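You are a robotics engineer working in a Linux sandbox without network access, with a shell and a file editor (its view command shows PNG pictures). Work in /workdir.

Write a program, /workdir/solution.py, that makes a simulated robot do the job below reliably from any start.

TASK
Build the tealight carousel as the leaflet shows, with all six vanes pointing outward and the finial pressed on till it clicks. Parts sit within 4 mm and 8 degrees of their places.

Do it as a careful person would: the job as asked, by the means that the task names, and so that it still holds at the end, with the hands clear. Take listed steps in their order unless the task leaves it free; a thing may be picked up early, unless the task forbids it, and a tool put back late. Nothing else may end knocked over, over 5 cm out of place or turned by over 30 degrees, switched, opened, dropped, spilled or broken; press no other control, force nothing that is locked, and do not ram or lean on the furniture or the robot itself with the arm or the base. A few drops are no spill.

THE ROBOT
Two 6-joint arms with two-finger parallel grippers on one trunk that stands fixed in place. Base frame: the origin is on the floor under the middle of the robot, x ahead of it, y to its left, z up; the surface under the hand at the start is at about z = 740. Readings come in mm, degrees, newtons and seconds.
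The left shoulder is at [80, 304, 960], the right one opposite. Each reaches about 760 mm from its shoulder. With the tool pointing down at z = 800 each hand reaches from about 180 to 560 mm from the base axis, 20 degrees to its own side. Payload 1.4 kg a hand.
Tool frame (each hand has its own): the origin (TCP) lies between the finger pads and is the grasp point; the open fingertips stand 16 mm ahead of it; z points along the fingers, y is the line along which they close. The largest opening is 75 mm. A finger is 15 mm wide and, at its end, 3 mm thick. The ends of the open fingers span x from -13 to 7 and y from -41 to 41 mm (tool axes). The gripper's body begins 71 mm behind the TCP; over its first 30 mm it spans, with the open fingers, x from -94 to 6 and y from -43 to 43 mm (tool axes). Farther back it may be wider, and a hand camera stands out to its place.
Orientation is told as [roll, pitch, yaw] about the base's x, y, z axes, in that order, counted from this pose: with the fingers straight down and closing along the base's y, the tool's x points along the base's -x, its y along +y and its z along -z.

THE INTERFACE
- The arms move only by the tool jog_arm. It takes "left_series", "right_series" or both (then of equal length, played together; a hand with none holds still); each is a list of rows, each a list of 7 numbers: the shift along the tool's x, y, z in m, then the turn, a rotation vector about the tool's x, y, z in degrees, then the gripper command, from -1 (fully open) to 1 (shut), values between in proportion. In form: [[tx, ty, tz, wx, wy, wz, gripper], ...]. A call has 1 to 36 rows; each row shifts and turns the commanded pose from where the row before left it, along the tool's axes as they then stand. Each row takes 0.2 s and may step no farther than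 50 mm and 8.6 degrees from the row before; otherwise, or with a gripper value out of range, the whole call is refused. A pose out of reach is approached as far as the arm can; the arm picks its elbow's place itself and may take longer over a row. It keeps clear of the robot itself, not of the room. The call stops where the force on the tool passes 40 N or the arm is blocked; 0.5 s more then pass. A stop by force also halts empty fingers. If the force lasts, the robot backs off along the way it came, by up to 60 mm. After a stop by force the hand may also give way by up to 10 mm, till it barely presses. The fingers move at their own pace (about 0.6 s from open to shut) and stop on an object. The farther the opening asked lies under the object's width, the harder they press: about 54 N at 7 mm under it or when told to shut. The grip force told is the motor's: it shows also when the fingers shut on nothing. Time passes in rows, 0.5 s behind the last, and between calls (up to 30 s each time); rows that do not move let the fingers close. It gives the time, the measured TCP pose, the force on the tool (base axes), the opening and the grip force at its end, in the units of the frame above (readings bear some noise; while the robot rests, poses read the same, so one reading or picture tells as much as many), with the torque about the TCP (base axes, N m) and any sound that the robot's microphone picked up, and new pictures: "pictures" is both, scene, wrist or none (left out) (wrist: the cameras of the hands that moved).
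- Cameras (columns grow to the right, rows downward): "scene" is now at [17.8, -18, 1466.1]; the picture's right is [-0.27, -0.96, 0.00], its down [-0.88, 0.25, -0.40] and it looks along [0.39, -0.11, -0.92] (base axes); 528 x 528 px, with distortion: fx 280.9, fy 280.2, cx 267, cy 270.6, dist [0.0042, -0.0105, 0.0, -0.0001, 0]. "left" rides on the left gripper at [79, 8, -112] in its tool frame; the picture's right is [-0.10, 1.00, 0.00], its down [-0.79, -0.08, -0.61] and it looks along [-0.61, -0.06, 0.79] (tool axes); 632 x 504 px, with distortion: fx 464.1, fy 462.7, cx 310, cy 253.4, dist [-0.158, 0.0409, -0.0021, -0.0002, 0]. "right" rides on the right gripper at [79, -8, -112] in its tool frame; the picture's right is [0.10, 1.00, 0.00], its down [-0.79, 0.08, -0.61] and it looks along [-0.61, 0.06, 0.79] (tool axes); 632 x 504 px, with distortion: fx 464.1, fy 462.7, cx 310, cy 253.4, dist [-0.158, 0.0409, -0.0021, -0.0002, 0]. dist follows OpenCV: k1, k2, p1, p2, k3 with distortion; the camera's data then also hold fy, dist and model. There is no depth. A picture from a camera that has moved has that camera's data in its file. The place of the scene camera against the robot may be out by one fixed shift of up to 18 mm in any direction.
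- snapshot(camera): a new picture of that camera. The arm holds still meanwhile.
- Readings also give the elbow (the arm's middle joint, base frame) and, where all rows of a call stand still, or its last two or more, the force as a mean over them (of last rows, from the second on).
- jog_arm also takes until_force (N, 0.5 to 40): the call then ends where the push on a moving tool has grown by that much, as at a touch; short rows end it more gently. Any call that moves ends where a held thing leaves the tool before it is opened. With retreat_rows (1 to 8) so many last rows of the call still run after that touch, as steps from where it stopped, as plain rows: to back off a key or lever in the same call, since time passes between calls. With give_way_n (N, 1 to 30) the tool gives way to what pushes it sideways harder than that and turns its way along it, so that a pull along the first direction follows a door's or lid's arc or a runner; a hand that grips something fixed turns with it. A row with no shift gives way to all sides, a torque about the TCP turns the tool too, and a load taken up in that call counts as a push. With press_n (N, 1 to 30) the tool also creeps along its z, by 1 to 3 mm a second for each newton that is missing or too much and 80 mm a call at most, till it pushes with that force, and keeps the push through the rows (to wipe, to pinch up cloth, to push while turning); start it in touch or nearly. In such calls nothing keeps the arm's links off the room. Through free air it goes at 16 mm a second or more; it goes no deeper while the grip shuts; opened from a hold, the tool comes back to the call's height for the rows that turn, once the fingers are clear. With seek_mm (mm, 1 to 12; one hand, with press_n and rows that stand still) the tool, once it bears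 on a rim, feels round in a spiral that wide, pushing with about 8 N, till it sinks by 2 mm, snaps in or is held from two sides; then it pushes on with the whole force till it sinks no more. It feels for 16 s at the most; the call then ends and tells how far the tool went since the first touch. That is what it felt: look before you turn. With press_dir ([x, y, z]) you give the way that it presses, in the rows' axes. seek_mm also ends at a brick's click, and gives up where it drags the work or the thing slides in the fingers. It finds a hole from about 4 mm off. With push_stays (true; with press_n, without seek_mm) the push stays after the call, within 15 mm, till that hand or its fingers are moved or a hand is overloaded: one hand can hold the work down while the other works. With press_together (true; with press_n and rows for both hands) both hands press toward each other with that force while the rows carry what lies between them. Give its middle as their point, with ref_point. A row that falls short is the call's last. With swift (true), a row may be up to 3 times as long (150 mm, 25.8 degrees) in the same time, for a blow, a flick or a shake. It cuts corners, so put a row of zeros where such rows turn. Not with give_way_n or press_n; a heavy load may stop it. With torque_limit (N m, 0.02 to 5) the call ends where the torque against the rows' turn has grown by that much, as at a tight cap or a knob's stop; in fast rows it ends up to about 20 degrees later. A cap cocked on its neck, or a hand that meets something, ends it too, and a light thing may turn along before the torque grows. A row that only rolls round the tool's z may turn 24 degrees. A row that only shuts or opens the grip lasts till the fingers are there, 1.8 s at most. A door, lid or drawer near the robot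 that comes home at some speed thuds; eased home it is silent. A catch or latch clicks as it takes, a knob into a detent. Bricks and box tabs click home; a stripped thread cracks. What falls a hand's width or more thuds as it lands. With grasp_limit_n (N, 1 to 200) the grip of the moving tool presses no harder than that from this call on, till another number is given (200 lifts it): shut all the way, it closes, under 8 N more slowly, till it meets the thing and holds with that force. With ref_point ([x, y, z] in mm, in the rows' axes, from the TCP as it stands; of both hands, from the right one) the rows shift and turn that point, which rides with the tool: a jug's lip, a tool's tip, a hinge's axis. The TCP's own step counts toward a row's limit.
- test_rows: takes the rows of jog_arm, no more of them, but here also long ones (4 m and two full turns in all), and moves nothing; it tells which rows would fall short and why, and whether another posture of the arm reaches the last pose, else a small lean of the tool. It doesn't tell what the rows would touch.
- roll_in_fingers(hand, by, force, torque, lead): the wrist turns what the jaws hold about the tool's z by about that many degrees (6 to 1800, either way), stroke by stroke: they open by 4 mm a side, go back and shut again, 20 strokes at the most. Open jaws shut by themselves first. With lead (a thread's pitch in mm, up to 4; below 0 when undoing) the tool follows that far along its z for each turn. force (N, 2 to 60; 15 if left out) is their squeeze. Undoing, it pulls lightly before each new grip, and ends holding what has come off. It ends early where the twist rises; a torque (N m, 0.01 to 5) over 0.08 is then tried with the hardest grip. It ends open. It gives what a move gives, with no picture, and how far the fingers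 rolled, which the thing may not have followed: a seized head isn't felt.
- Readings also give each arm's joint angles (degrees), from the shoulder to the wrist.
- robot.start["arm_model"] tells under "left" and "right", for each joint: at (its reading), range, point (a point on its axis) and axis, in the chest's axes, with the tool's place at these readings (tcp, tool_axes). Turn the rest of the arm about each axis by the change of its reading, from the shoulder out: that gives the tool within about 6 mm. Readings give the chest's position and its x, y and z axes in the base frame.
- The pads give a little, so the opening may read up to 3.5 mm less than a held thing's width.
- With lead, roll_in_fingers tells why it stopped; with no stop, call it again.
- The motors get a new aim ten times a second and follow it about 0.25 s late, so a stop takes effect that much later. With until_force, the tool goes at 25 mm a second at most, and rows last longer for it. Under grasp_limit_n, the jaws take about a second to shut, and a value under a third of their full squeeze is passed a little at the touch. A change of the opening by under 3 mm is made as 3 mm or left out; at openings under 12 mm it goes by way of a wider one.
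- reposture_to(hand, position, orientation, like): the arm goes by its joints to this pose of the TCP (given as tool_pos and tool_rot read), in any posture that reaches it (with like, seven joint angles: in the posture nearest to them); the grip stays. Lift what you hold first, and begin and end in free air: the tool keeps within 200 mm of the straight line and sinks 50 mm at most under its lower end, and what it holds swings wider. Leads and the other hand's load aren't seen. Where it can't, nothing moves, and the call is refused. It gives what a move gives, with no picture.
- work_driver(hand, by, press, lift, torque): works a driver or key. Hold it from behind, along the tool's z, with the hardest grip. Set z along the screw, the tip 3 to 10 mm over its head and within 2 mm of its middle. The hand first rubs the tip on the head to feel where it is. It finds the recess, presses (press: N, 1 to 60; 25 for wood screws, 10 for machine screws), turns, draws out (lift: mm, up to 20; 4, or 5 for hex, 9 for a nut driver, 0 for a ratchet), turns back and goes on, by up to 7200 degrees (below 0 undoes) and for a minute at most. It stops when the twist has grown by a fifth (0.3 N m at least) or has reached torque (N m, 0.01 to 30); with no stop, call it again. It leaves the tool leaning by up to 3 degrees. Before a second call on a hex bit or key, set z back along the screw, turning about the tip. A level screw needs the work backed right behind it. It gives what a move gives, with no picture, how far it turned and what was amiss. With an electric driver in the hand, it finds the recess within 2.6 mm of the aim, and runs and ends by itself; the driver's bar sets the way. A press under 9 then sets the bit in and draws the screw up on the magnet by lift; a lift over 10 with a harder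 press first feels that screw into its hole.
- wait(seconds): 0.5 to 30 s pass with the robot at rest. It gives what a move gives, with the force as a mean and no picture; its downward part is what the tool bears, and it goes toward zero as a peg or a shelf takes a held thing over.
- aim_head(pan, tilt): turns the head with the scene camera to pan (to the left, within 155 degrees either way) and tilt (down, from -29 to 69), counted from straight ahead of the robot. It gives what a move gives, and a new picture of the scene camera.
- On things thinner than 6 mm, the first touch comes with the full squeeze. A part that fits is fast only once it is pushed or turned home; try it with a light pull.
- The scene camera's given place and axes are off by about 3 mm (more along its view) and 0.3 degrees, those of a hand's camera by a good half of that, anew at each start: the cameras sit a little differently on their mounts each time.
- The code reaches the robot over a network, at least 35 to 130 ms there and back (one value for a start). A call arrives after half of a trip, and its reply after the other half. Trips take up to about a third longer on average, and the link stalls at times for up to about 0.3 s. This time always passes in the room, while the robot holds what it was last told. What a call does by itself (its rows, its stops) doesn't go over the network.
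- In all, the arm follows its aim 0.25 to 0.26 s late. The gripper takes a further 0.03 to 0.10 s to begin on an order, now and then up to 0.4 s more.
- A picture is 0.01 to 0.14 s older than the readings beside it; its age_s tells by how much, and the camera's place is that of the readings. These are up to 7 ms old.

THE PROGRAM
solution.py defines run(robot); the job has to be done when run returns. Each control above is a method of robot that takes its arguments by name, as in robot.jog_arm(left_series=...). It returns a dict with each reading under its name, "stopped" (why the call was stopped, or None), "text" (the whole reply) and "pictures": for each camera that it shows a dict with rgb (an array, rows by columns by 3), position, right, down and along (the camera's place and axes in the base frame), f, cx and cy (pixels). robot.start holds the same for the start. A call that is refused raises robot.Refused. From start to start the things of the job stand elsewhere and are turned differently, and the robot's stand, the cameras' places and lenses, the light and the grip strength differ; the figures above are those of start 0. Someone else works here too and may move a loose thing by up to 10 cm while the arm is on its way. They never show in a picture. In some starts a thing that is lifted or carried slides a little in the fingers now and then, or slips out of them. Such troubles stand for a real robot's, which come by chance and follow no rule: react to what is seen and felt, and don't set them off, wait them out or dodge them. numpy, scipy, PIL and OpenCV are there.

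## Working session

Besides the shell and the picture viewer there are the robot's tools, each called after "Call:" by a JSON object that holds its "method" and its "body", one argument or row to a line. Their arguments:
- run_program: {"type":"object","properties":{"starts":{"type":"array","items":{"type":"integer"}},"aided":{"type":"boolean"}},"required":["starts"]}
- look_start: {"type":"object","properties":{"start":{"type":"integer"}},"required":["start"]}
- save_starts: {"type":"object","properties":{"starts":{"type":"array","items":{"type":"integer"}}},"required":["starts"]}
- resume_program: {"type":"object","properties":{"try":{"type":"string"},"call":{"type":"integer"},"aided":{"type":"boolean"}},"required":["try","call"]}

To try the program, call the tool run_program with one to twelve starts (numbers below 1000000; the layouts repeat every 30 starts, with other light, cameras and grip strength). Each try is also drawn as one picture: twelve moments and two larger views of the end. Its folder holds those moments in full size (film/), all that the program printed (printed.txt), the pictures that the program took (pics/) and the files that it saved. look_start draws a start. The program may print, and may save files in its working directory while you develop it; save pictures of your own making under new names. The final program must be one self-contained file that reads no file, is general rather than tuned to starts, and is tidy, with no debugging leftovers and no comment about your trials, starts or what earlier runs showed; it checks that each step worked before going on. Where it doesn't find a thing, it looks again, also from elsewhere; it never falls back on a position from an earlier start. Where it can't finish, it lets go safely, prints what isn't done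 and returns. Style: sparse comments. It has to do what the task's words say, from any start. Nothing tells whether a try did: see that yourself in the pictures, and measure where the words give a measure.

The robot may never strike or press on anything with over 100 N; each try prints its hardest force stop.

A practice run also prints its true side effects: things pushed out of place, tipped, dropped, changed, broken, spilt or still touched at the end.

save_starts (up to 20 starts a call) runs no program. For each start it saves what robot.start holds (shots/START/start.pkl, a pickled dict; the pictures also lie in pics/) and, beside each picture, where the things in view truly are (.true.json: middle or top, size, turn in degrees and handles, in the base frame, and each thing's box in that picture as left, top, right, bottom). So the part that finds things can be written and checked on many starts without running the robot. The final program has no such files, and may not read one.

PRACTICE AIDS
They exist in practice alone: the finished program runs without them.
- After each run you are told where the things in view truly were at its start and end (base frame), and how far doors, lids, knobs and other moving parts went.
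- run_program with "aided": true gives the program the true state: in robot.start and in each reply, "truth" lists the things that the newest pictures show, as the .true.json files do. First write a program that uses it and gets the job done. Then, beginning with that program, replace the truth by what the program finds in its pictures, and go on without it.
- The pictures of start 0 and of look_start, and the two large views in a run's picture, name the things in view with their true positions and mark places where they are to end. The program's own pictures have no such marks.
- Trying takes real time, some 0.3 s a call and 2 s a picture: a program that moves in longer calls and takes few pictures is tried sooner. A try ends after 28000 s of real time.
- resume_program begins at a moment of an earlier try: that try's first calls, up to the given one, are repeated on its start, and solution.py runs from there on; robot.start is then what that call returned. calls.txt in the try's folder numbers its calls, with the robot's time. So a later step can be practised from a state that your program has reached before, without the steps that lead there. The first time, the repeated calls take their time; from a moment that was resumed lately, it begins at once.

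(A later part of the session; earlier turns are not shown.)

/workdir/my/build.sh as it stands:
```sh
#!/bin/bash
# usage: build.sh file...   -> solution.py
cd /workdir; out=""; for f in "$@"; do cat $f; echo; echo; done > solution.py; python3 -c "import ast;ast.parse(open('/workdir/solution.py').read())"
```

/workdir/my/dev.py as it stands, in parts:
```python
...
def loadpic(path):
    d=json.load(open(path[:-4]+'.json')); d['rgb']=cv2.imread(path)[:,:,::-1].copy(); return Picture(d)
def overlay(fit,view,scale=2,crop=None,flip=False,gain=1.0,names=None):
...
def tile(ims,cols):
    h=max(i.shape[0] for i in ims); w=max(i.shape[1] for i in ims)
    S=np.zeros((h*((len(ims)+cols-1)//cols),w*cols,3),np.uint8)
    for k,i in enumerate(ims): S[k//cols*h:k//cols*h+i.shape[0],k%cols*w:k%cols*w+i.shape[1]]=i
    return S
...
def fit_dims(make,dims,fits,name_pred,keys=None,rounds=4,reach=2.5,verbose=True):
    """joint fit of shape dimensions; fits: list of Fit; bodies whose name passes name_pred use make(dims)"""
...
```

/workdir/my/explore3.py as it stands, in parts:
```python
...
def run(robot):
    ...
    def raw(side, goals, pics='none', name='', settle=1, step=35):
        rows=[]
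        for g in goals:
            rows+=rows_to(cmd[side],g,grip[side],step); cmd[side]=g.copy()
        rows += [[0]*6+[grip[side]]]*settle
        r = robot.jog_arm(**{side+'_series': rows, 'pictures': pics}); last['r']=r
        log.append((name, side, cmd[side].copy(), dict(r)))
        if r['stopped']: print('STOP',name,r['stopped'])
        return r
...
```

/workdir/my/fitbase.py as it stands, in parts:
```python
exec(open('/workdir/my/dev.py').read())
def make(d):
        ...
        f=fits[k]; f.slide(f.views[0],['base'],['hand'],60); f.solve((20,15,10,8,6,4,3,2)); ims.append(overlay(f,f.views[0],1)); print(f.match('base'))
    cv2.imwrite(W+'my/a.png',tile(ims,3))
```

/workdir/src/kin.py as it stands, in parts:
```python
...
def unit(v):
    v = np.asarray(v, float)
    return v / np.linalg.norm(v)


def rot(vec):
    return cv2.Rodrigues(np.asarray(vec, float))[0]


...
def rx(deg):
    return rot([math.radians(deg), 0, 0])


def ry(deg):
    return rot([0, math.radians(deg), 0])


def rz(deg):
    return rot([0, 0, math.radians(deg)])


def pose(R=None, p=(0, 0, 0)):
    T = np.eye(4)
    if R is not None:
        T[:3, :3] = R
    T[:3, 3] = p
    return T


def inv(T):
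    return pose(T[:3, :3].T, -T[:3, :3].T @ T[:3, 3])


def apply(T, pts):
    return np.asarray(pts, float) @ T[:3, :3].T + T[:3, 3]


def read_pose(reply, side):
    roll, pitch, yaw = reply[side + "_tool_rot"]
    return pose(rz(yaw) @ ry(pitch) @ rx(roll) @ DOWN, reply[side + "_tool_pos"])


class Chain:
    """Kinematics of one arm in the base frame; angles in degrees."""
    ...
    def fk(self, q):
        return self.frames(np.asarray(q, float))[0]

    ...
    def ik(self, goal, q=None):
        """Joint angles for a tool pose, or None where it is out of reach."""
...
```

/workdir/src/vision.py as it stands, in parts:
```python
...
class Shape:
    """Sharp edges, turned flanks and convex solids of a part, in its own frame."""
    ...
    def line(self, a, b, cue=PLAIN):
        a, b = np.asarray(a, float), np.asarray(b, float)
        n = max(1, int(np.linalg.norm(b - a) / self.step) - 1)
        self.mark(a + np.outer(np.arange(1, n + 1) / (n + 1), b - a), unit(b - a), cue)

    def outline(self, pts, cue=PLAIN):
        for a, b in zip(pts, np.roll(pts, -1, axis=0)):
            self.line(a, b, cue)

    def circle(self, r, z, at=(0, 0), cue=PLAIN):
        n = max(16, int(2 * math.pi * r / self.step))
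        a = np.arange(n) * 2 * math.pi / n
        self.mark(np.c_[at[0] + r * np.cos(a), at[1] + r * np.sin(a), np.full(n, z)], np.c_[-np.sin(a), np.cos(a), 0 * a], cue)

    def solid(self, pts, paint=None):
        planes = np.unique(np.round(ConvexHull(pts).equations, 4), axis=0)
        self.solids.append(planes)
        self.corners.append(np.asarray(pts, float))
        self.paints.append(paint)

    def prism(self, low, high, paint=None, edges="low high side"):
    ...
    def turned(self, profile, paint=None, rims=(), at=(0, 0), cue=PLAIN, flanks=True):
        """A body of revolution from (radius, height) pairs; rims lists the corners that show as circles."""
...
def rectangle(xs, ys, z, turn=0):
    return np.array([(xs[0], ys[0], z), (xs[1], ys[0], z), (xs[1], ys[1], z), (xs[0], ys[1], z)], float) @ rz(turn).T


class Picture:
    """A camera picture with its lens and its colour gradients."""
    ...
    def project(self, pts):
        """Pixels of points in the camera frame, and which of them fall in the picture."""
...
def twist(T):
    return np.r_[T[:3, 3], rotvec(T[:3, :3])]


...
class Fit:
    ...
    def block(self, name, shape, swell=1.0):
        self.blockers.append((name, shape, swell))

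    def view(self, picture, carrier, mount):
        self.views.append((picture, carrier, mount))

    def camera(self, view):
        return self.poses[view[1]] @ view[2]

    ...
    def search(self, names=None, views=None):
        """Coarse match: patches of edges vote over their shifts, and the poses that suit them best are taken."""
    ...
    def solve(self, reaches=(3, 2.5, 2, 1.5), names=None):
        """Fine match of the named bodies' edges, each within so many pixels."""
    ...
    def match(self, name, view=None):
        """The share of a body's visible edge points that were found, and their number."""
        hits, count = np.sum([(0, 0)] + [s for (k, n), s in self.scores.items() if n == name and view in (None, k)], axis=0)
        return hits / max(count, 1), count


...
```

```bash
cd /workdir; my/build.sh src/kin.py my/explore4.py; python3 - <<'E'
exec(open('/workdir/my/dev.py').read())
log=pickle.load(open(W+'runs/005_start2/log.pkl','rb'))
ims=[]
for k,(name,side,cmd,r) in enumerate(log):
    if r.get('pictures'):
        im=r['pictures'][side]['rgb'][::-1,::-1,::-1].copy(); im=cv2.resize(im,None,fx=0.62,fy=0.62,interpolation=cv2.INTER_AREA); cv2.putText(im,f'{k} {name} {side}',(4,16),0,0.55,(0,255,255),1); ims.append(im)
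cv2.imwrite(W+'my/a.png',tile(ims,5))
E
```

```text
(no output)
```

Call:
{"method": "run_program", "body": {
  "starts": [2]
}}

```text
start 2: the program ran to its end; ended at 257 s after 99 calls; force stops 0; side effects: none; picture: runs/006_start2/film.png
truly, at the start (base frame, mm): carousel base middle [460.0, -205.0, 763.0], turned -90.0 degrees; tree turntable middle [480.0, 125.0, 871.0], turned -90.0 degrees; tealight middle [320.0, -40.0, 757.0], turned -90.0 degrees; tealight middle [320.0, 32.0, 757.0], turned -90.0 degrees; tealight middle [392.0, -40.0, 757.0], turned -90.0 degrees; tealight middle [392.0, 32.0, 757.0], turned -90.0 degrees; turned post middle [325.0, 105.0, 836.0], turned -90.0 degrees; turned post middle [325.0, 165.0, 836.0], turned -90.0 degrees; top beam middle [585.0, -465.0, 765.0], turned -90.0 degrees; spoked hub middle [510.0, -10.0, 767.0], turned -80.0 degrees; fan vane middle [347.0, -385.0, 769.0], turned 0.0 degrees; fan vane middle [347.0, -465.0, 769.0], turned 0.0 degrees; fan vane middle [347.0, -545.0, 769.0], turned 0.0 degrees; fan vane middle [472.0, -385.0, 769.0], turned 0.0 degrees; fan vane middle [472.0, -465.0, 769.0], turned 0.0 degrees; fan vane middle [472.0, -545.0, 769.0], turned 0.0 degrees
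truly, at the end (base frame, mm): carousel base middle [460.0, -205.0, 763.0], turned -90.0 degrees; tree turntable middle [480.0, 125.0, 871.0], turned -90.0 degrees; tealight middle [320.0, -40.0, 757.0], turned -90.0 degrees; tealight middle [320.0, 32.0, 757.0], turned -90.0 degrees; tealight middle [392.0, -40.0, 757.0], turned -90.0 degrees; tealight middle [392.0, 32.0, 757.0], turned -90.0 degrees; turned post middle [325.0, 105.0, 836.0], turned -90.0 degrees; turned post middle [325.0, 165.0, 836.0], turned -90.0 degrees; top beam middle [585.0, -465.0, 765.0], turned -90.0 degrees; spoked hub middle [510.0, -10.0, 767.0], turned -80.0 degrees; fan vane middle [347.0, -385.0, 769.0], turned 0.0 degrees; fan vane middle [347.0, -465.0, 769.0], turned 0.0 degrees; fan vane middle [347.0, -545.0, 769.0], turned 0.0 degrees; fan vane middle [472.0, -385.0, 769.0], turned 0.0 degrees; fan vane middle [472.0, -465.0, 769.0], turned 0.0 degrees; fan vane middle [472.0, -545.0, 769.0], turned 0.0 degrees
```

View /workdir/my/a.png

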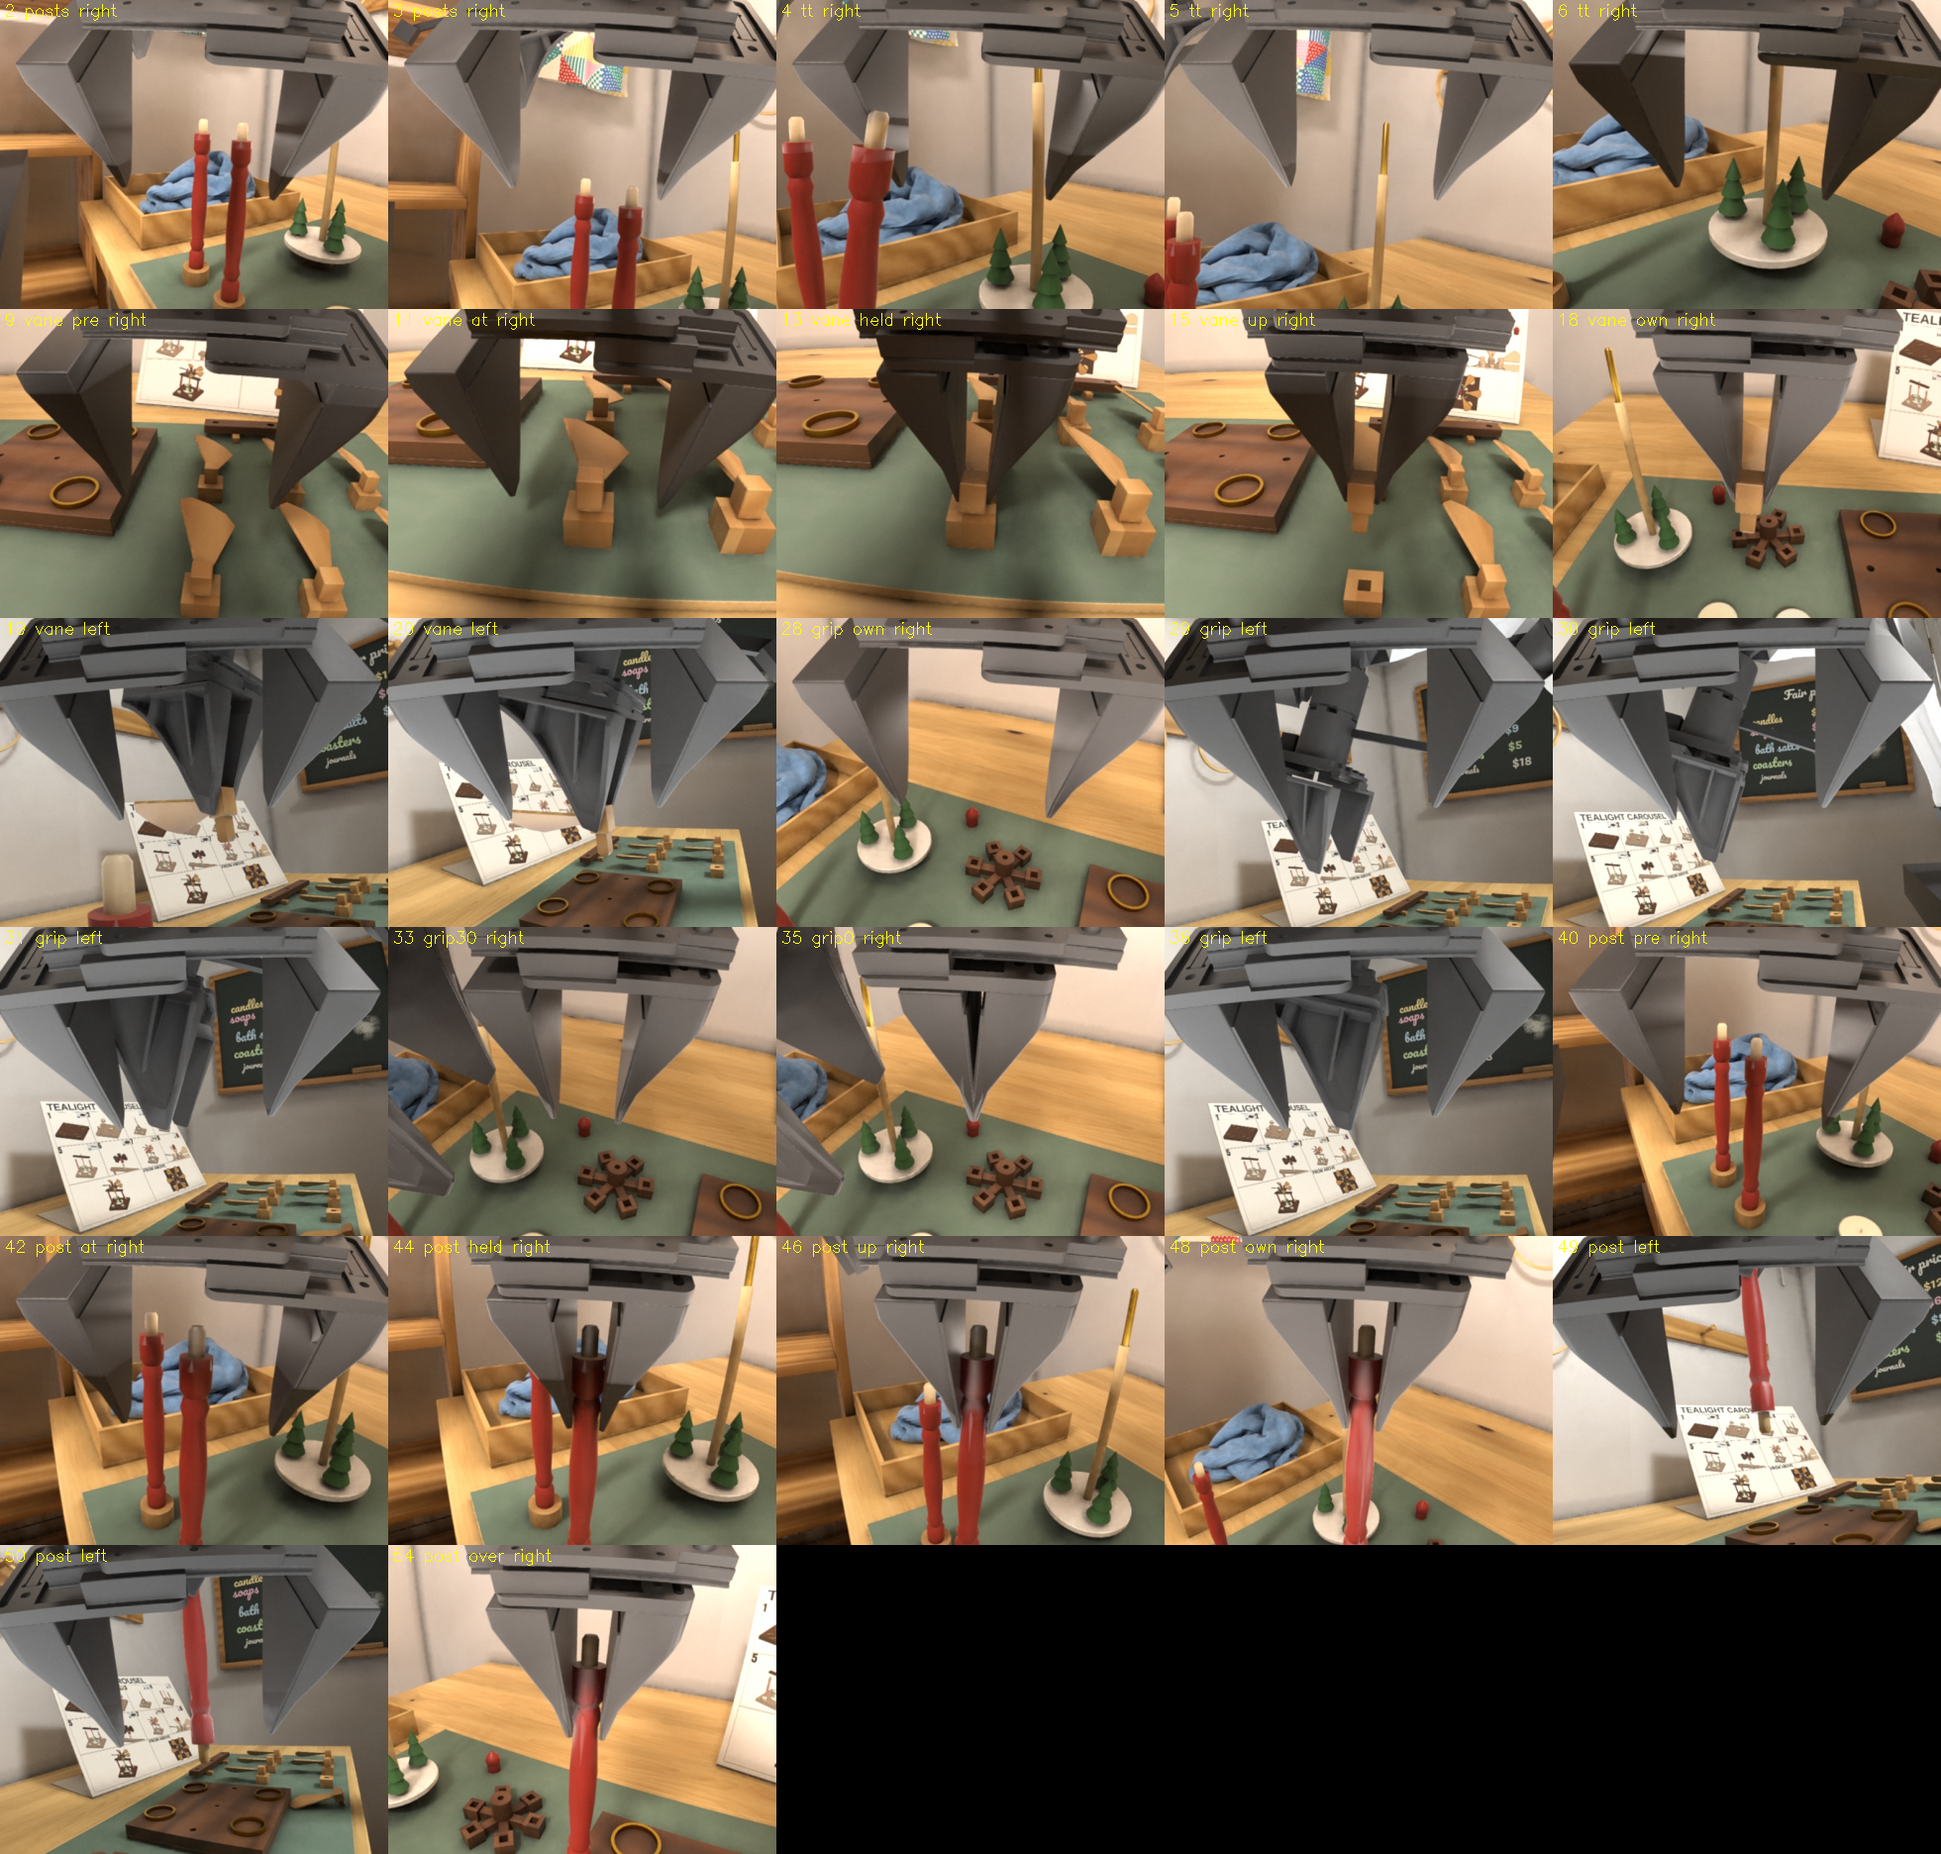

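```bash
cd /workdir; python3 - <<'E'
exec(open('/workdir/my/dev.py').read())
log=pickle.load(open(W+'runs/005_start2/log.pkl','rb'))
def cr(k,box,sc,g=1.0):
    name,side,cmd,r=log[k]; im=r['pictures'][side]['rgb'][::-1,::-1,::-1][box[1]:box[3],box[0]:box[2]]
    im=(255*(im/255.)**(1/g)).astype(np.uint8)
    return cv2.resize(im,None,fx=sc,fy=sc,interpolation=cv2.INTER_CUBIC)
cv2.imwrite(W+'my/a.png',tile([cr(19,(130,250,420,504),2.2),cr(15,(250,230,400,480),2.4,1.4),cr(49,(290,170,380,320),4),cr(36,(170,60,400,350),2,1.3),cr(30,(150,60,460,420),1.6,1.3),cr(5,(310,180,400,330),4)],3))
log=pickle.load(open(W+'runs/006_start2/log.pkl','rb'))
c=Chain(pickle.load(open(W+'shots/2/start.pkl','rb')),'right')
from collections import defaultdict
E=defaultdict(list);P=defaultdict(list)
for name,q,cmd,r in log[1:]:
    T=read_pose(r,'right'); E[name].append(c.ik(T,q)-q); P[name].append(T[:3,3]-c.fk(q)[:3,3])
for n in E: print(n,'mean',np.mean(E[n],0),'sd',np.std(E[n],0),'pos',np.mean(P[n],0),np.std(P[n],0))
E
```

```text
ramp1x1 mean [-0.12  0.21  0.47  0.   -0.1  -0.19] sd [0.14 0.18 0.32 0.31 0.15 0.13] pos [-1.89 -1.27 -4.01] [0.85 0.85 0.87]
ramp2x1 mean [ 0.11  0.25  0.61 -0.07 -0.02 -0.24] sd [0.17 0.22 0.3  0.19 0.14 0.14] pos [-2.52  0.06 -4.99] [0.95 0.92 0.82]
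ramp2x3 mean [-0.06  0.18  0.46  0.04 -0.03 -0.25] sd [0.1  0.18 0.27 0.23 0.14 0.11] pos [-2.01 -1.1  -3.81] [0.7  0.68 0.49]
ramp1x3 mean [-0.11  0.11  0.49  0.03 -0.05 -0.13] sd [0.09 0.15 0.28 0.31 0.16 0.09] pos [-2.03 -1.34 -3.46] [0.61 0.43 0.83]
ramp3x6 mean [-0.13  0.12  0.51  0.03 -0.07 -0.21] sd [0.1  0.21 0.28 0.23 0.13 0.17] pos [-2.11 -1.5  -3.7 ] [0.62 0.67 0.48]
dither mean [-0.04  0.44  0.08  0.21  0.06  0.01] sd [0.11 0.3  0.32 0.24 0.17 0.24] pos [-1.08 -0.76 -3.78] [1.46 1.02 1.92]
dither2 mean [-0.12  0.16  0.26  0.1   0.01 -0.11] sd [0.07 0.21 0.32 0.26 0.09 0.15] pos [-1.28 -1.38 -2.62] [0.84 0.59 0.76]
```

View /workdir/my/a.png

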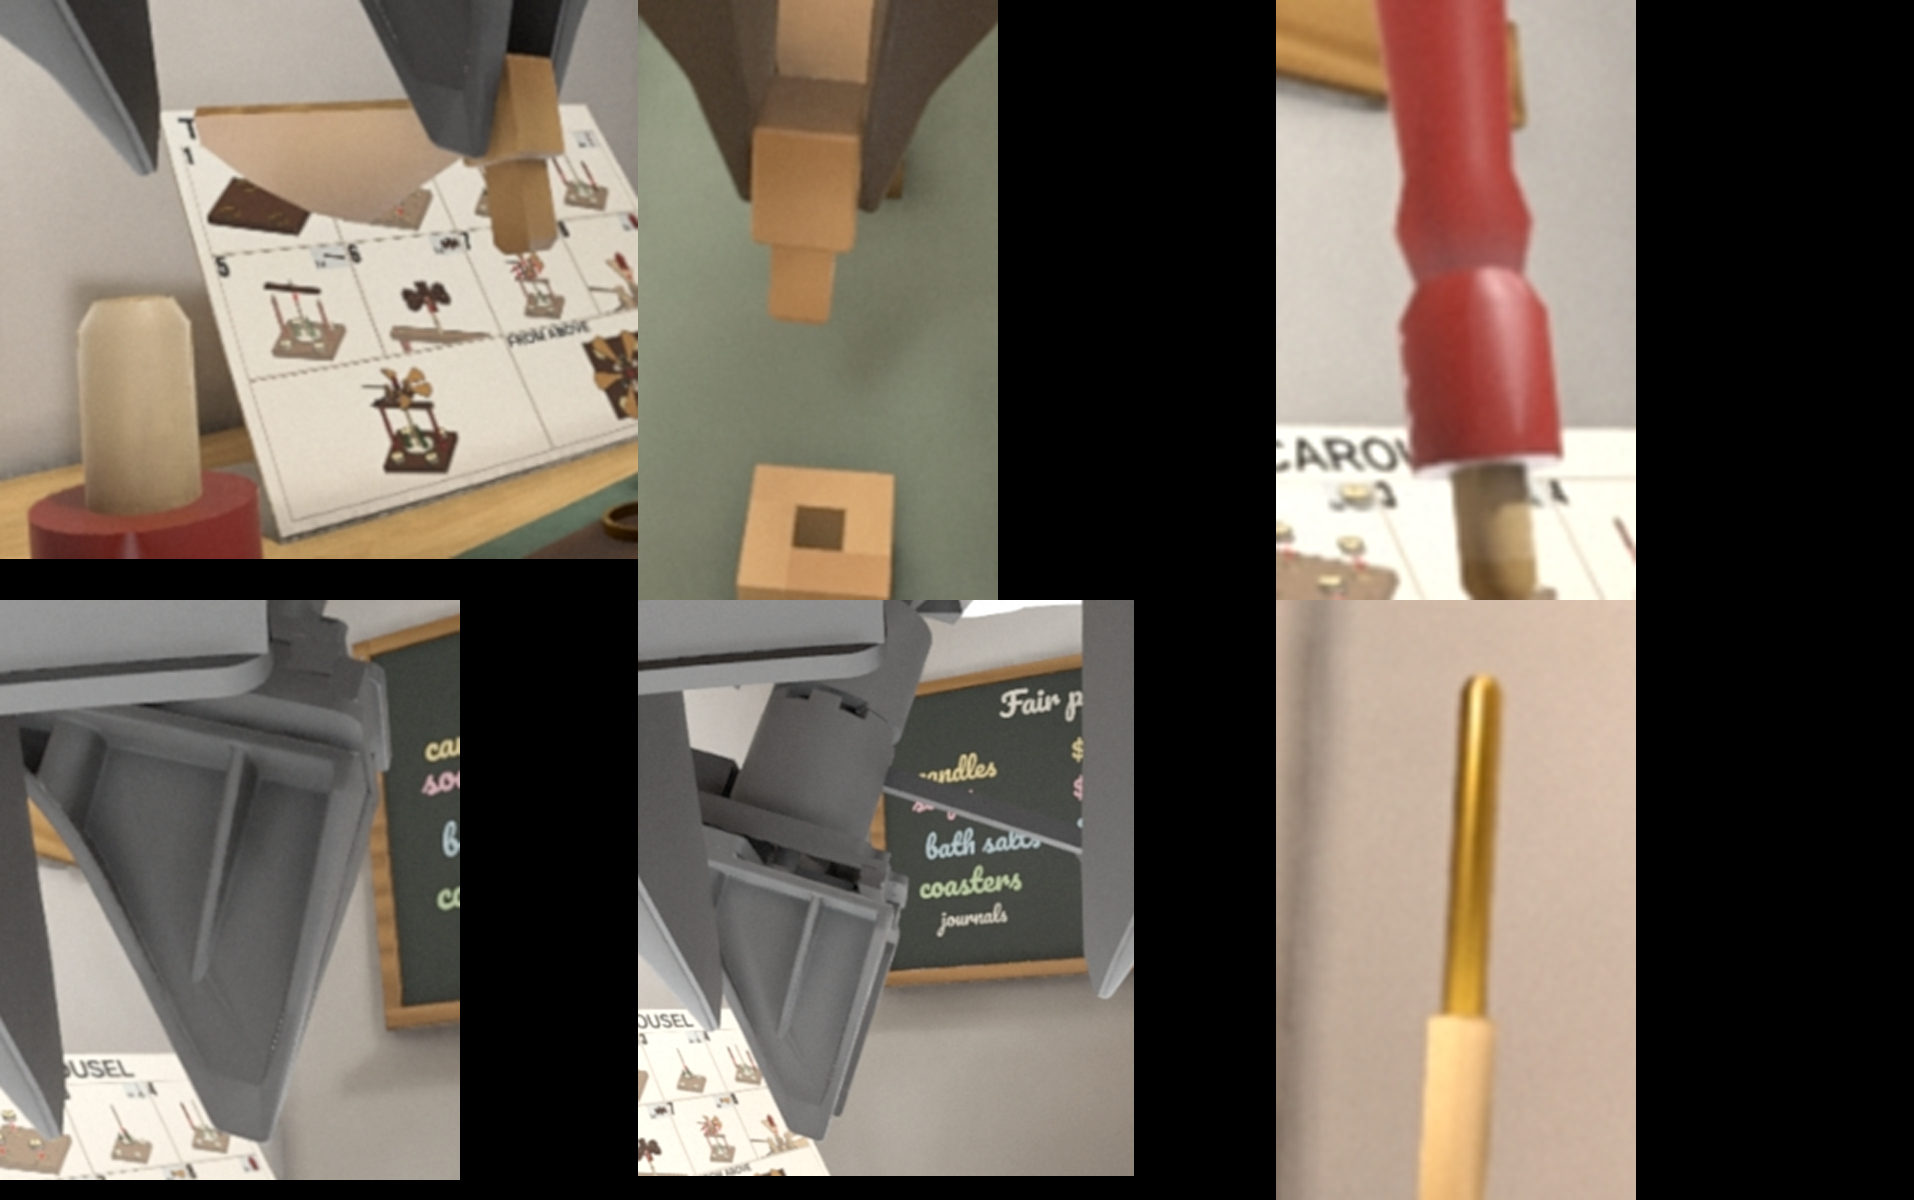

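```bash
cd /workdir; cat >> my/dev.py <<'E'
_logs={}
def getlog(run):
    if run not in _logs: _logs[run]=pickle.load(open(W+f'runs/{run}/log.pkl','rb'))
    return _logs[run]
def logged(run,k):
    L=getlog(run); e=L[k]; r=e[-1]; side=e[1]
    pic=Picture(r['pictures'][side]); T=read_pose(r,side); return pic,T,inv(T)@pic.read,r[side+'_opening']
def rectify(pic,cam,T,xs,zs,res=8):
    """view of the vertical plane through the axis of T, facing the camera"""
    eye=apply(inv(T),cam[:3,3]); u=unit([-eye[1],eye[0],0])
    X,Z=np.meshgrid(np.arange(xs[0],xs[1],1/res),np.arange(zs[1],zs[0],-1/res))
    P=X[...,None]*u+Z[...,None]*np.array([0,0,1.]); uv,_=pic.project(apply(inv(cam)@T,P))
    im=cv2.remap(pic.rgb[:,:,::-1].copy(),uv[...,0].astype(np.float32),uv[...,1].astype(np.float32),cv2.INTER_CUBIC)
    for z in range(int(np.ceil(zs[0]/10))*10,int(zs[1]),10):
        y=int((zs[1]-z)*res); cv2.line(im,(0,y),(14,y),(255,255,0),1); cv2.putText(im,str(z),(14,y+4),0,0.4,(255,255,0),1)
    for x in range(int(np.ceil(xs[0]/5))*5,int(xs[1]),5):
        c=int((x-xs[0])*res); cv2.line(im,(c,0),(c,10 if x else 25),(255,255,0),1)
    return im
E
python3 - <<'E'
exec(open('/workdir/my/dev.py').read())
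R='005_start2'; ims=[]
def post():
    s=Shape(); s.turned([(4,0),(4,14)]); s.turned([(8,14),(8,30),(6.5,34),(7.5,84),(6.5,134),(8,138),(8,154)],cue=REDDER,rims=(0,6)); s.turned([(4,154),(4,166),(3,168)],rims=(2,)); return s
for k,which in [(40,0),(2,0),(42,1),(3,0)]:
    pic,T,m,o=logged(R,k); f=Fit()
    for i,y in enumerate((105,165)): f.add(f'p{i}',pose(None,(325,y,752)),post(),(0.3,0.3,0.1,0.5,0.5,1))
    f.add('hand',T,None,(3,3,3,1.5,1.5,1.5)); f.view(pic,'hand',m); f.search().solve((6,4,3,3))
    ims.append(rectify(pic,f.camera(f.views[0]),f.poses[f'p{which}'],(-18,18),(-8,175),6))
for k in (4,5,6):
    pic,T,m,o=logged(R,k)
    ims.append(rectify(pic,pic.read,pose(None,(480,125,752)),(-55,55) if k==6 else (-20,20),(-20,120) if k==6 else (60,243),6))
h=max(i.shape[0] for i in ims)
cv2.imwrite(W+'my/a.png',np.hstack([np.pad(i,((0,h-i.shape[0]),(0,4),(0,0))) for i in ims]))
E
```

```text
(no output)
```

View /workdir/my/a.png

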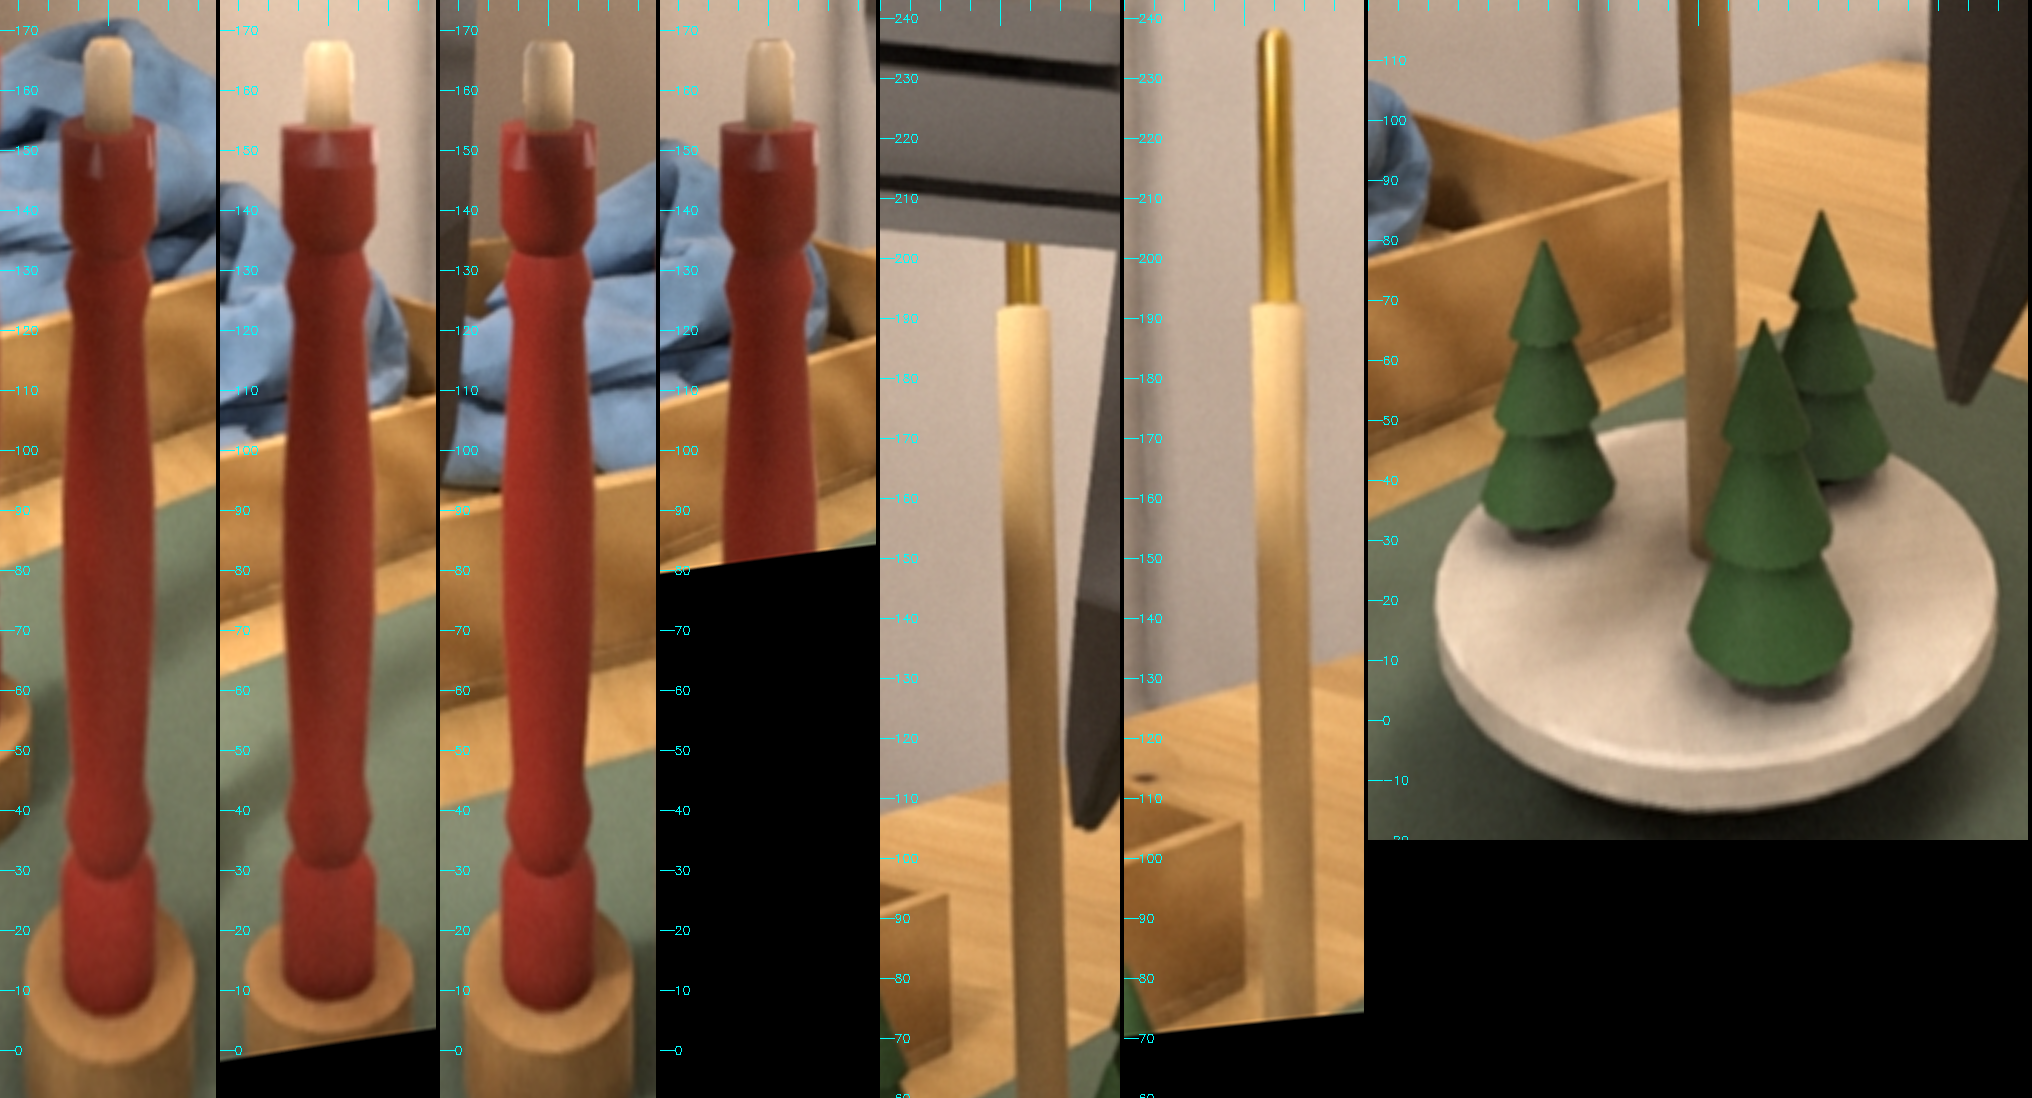

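```bash
cd /workdir; cat > my/models.py <<'E'
def mk_post(d):
    s=Shape(1.0)
    half=[(8,14),(8,d['z1']),(d['r2'],d['z2']),(d['r3'],d['z3']),(d['r4'],d['z4']),(d['r5'],58),(d['r6'],71),(d['r7'],84)]
    s.turned(half+[(r,168-z) for r,z in half[-2::-1]],cue=REDDER,rims=(0,14))
    s.turned([(d['rt']-1,0),(d['rt'],1.5),(d['rt'],14)],rims=(0,)); s.turned([(d['rt'],154),(d['rt'],166.5),(d['rt']-1,168)],rims=(2,))
    return s
POST=dict(z1=30,r2=5.6,z2=34,r3=7.3,z3=40,r4=6,z4=46,r5=6.8,r6=7.4,r7=7.6,rt=4)
def mk_hub(d):
    s=Shape(1.0)
    s.turned([(d['rb'],0),(d['rb'],36)],rims=(1,)); s.circle(d['bore'],36,cue=DARKER)
    for k in range(6):
        s.box((d['r']-d['w'],d['r']+d['w']),(-d['w'],d['w']),(d['z0'],d['h']),turn=60*k)
        s.outline(rectangle((d['r']-d['a'],d['r']+d['a']),(-d['a'],d['a']),d['h'],60*k),DARKER)
        s.box((8,d['r']-d['w']+1),(-d['sw'],d['sw']),(d['s0'],d['s1']),turn=60*k,edges='high')
    return s
HUB=dict(rb=10,bore=3.2,r=37,w=8,z0=0,h=16,a=3.8,sw=4.5,s0=2,s1=12)
def mk_vane(d):
    s=Shape(1.0)
    s.box((-d['bx'],d['bx']),(-d['by'],d['by']),(0,d['bh']))
    p=d['p']; s.box((-p,p),(-p,p),(-d['pl']+1.5,0),edges='side low')
    s.prism(rectangle((1-p,p-1),(1-p,p-1),-d['pl']),rectangle((-p,p),(-p,p),-d['pl']+1.5),edges='low')
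    rim=[(d['u0'],-d['w0']),(d['u1'],-d['w1']),(d['u2'],-d['w2']),(d['u3'],0),(d['u2'],d['w2']),(d['u1'],d['w1']),(d['u0'],d['w0'])]
    T=pose(ry(-d['up'])@rx(d['tilt']),(0,0,d['zb']))
    s.prism(*[apply(T,[(u,v,z) for u,v in rim]) for z in (-d['t'],d['t'])],edges='low high')
    return s
VANE=dict(bx=6,by=6,bh=18,p=3.5,pl=12,u0=5,w0=5,u1=66,w1=23,u2=76,w2=14,u3=80,up=0,tilt=35,zb=9,t=1.2)
def mk_stand(d):
    s=Shape(1.0); s.box((-d['w'],d['w']),(-d['w'],d['w']),(0,d['h'])); return s
def mk_tt(d):
    s=Shape(1.5)
    s.turned([(46,d['d0']),(46,d['d1'])],rims=(0,1))
    s.turned([(d['rs'],d['d1']),(d['rs'],d['zs'])],rims=(1,)); s.turned([(d['rp'],d['zs']),(d['rp'],236),(d['rp']-1,238)],rims=(2,))
    for k in range(3):
        at=(rz(120*k)@[d['tr'],0,0])[:2]; z=d['d1']
        s.turned([(d['a0'],z+d['h0']),(d['a1'],z+d['h1'])],at=at,rims=(0,))
        s.turned([(d['b0'],z+d['h1']),(d['b1'],z+d['h2'])],at=at)
        s.turned([(d['c0'],z+d['h2']),(0.2,z+d['h3'])],at=at)
    return s
TT=dict(d0=20,d1=27,rs=4.5,zs=193,rp=3,tr=29,a0=12,a1=6,b0=9.5,b1=4,c0=6.5,h0=5,h1=20,h2=35,h3=52)
def mk_beam(d):
    s=Shape(2.0); s.box((-13,13),(-96,96),(0,12)); s.circle(d['rc'],12,cue=DARKER)
    for y in (-1,1): s.circle(d['rp'],12,(0,y*d['py']),DARKER)
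    return s
BEAM=dict(rc=5.3,rp=4.4,py=80)
def mk_finial(d):
    s=Shape(0.8); s.turned([(d['r0'],0),(d['r0'],d['z1']),(d['r2'],d['z2']),(d['r3'],d['z3']),(0.3,d['z4'])],cue=REDDER,rims=(0,)); return s
FIN=dict(r0=8,z1=13,r2=9,z2=18,r3=6,z3=24,z4=30)
def finger_mask(o=75):
    s=Shape()
    for g in (-1,1):
        s.solid([(x,g*(o/2+y),z) for x,y,z in [(4,-1,18),(-6,-1,18),(4,4,18),(-6,4,18),(8,-1,-5),(-16,-1,-5),(8,10,-5),(-16,10,-5),(10,-1,-70),(-70,-1,-70),(10,28,-70),(-70,28,-70)]])
    s.box((-94,14),(-70,70),(-110,-66))
    return s
def mk_base():
    s=Shape(2.0); s.box((-95,95),(-100,100),(0,22),edges='high side')
    for sx in (-1,1):
        for sy in (-1,1):
            s.circle(19.5,28.2,(sx*66,sy*56),DARKER); s.circle(22.5,28.2,(sx*66,sy*56),LIGHTER)
    s.circle(3.25,22,cue=DARKER)
    for sy in (-1,1): s.circle(4.2,22,(0,sy*80),DARKER)
    return s
E
cat > my/fitparts.py <<'E'
exec(open('/workdir/my/dev.py').read()); exec(open(W+'my/models.py').read())
def scene(pic,T,m,o,bodies,sp=(3,3,3,1.5,1.5,1.5)):
    f=Fit()
    for n,Tb,s,spread in bodies: f.add(n,Tb,s,spread)
    f.add('hand',T,None,sp); f.block('hand',finger_mask(o)); f.view(pic,'hand',m); return f
def old(n):
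    pic=loadpic(W+f'runs/003_start0/pics/{n}.png'); m=pose(rot(np.radians([-30.5,-27.7,81.1])),(79,-8,-112))
    if 'left' in n:
        pic0,T,m,o=logged('005_start2',19)
    return pic,pic.read@inv(m),m,75
M0=pose(rz(3),(479,-201,749)); M2=pose(None,(460,-205,749)); R='005_start2'
ims=[]
fs=[scene(*logged(R,k),[(f'p{i}',pose(None,(325,y,752)),mk_post(POST),(0.3,0.3,0.1,0.5,0.5,1)) for i,y in enumerate((105,165))]).search().solve() for k in (40,2,42,3)]
POST=fit_dims(mk_post,POST,fs,lambda n:True,reach=2); print([f.match('p0') for f in fs])
fs=[scene(*old(n),[('hub',M0@pose(rz(40),(50,195,0)),mk_hub(HUB),(0.3,0.3,0.1,0.1,0.1,1))]).search().solve((5,4,3,3)) for n in ('036_right','038_right','048_left','031_right')]
fs+=[scene(*logged(R,k),[('hub',M2@pose(rz(40),(50,195,0)),mk_hub(HUB),(0.3,0.3,0.1,0.1,0.1,1))]).search().solve((5,4,3,3)) for k in (54,33,28)]
HUB=fit_dims(mk_hub,HUB,fs,lambda n:True,keys=['rb','bore','w','h','a','sw','s1','z0'],reach=3); print([f.match('hub') for f in fs])
ims.append(overlay(fs[1],fs[1].views[0],3,(190,50,430,260),True,1.4))
fs=[scene(*logged(R,k),[('tt',pose(rz(0),(480,125,752)),mk_tt(TT),(0.3,0.3,0.1,0.5,0.5,10))]).search().solve((8,6,5,4,3,3)) for k in (6,4,28,18,46)]
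print([twist(f.poses['tt'])[5]*57.3 for f in fs])
ims.append(overlay(fs[0],fs[0].views[0],2.2,(150,30,420,330),True))
def vanes(M): 
    return [(f'v{i}{j}',M@pose(ry(2.5),(x,y,18)),mk_vane(VANE),(0.3,0.3,0.2,0.5,0.5,0.5)) for i,x in enumerate((-150,-25)) for j,y in enumerate((-180,-260,-340))]+[(f's{i}{j}',M@pose(None,(x,y,0)),mk_stand(dict(w=12,h=18)),None) for i,x in enumerate((-150,-25)) for j,y in enumerate((-180,-260,-340))]+[('base',M,mk_base(),None)]
fs=[scene(*old(n),vanes(M0)).search(['base']).solve(names=['base']) for n in ('020_right','025_right')]
ims+=[overlay(f,f.views[0],2,(0,0,420,340),True) for f in fs]
cv2.imwrite(W+'my/a.png',tile(ims,2))
E
python3 my/fitparts.py
```

```text
z1=29.33(0.29) r2=5.65(0.10) z2=34.07(0.27) r3=7.21(0.08) z3=39.93(0.32) r4=5.82(0.06) z4=46.18(0.44) r5=6.49(0.05) r6=7.42(0.05) r7=7.60(0.06) rt=4.03(0.05)
[(np.float64(0.8842975206611571), np.int64(242)), (np.float64(0.9067796610169492), np.int64(236)), (np.float64(0.9007633587786259), np.int64(262)), (np.float64(0.8888888888888888), np.int64(162))]
rb=11.13(0.05) bore=3.13(0.09) w=9.28(0.02) h=15.46(0.08) a=4.29(0.03) sw=5.04(0.04) s1=11.84(0.09) z0=-0.82(0.10)
[(np.float64(0.9696531791907514), np.int64(692)), (np.float64(0.9527950310559006), np.int64(805)), (np.float64(0.954653937947494), np.int64(419)), (np.float64(0.9800995024875622), np.int64(402)), (np.float64(0.9675213675213675), np.int64(585)), (np.float64(0.9485815602836879), np.int64(564)), (np.float64(0.9702797202797203), np.int64(572))]
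[np.float64(0.6077149663453237), np.float64(0.4755461247985095), np.float64(0.9505271021091709), np.float64(0.9780958692754981), np.float64(-0.18221557238678687)]
```

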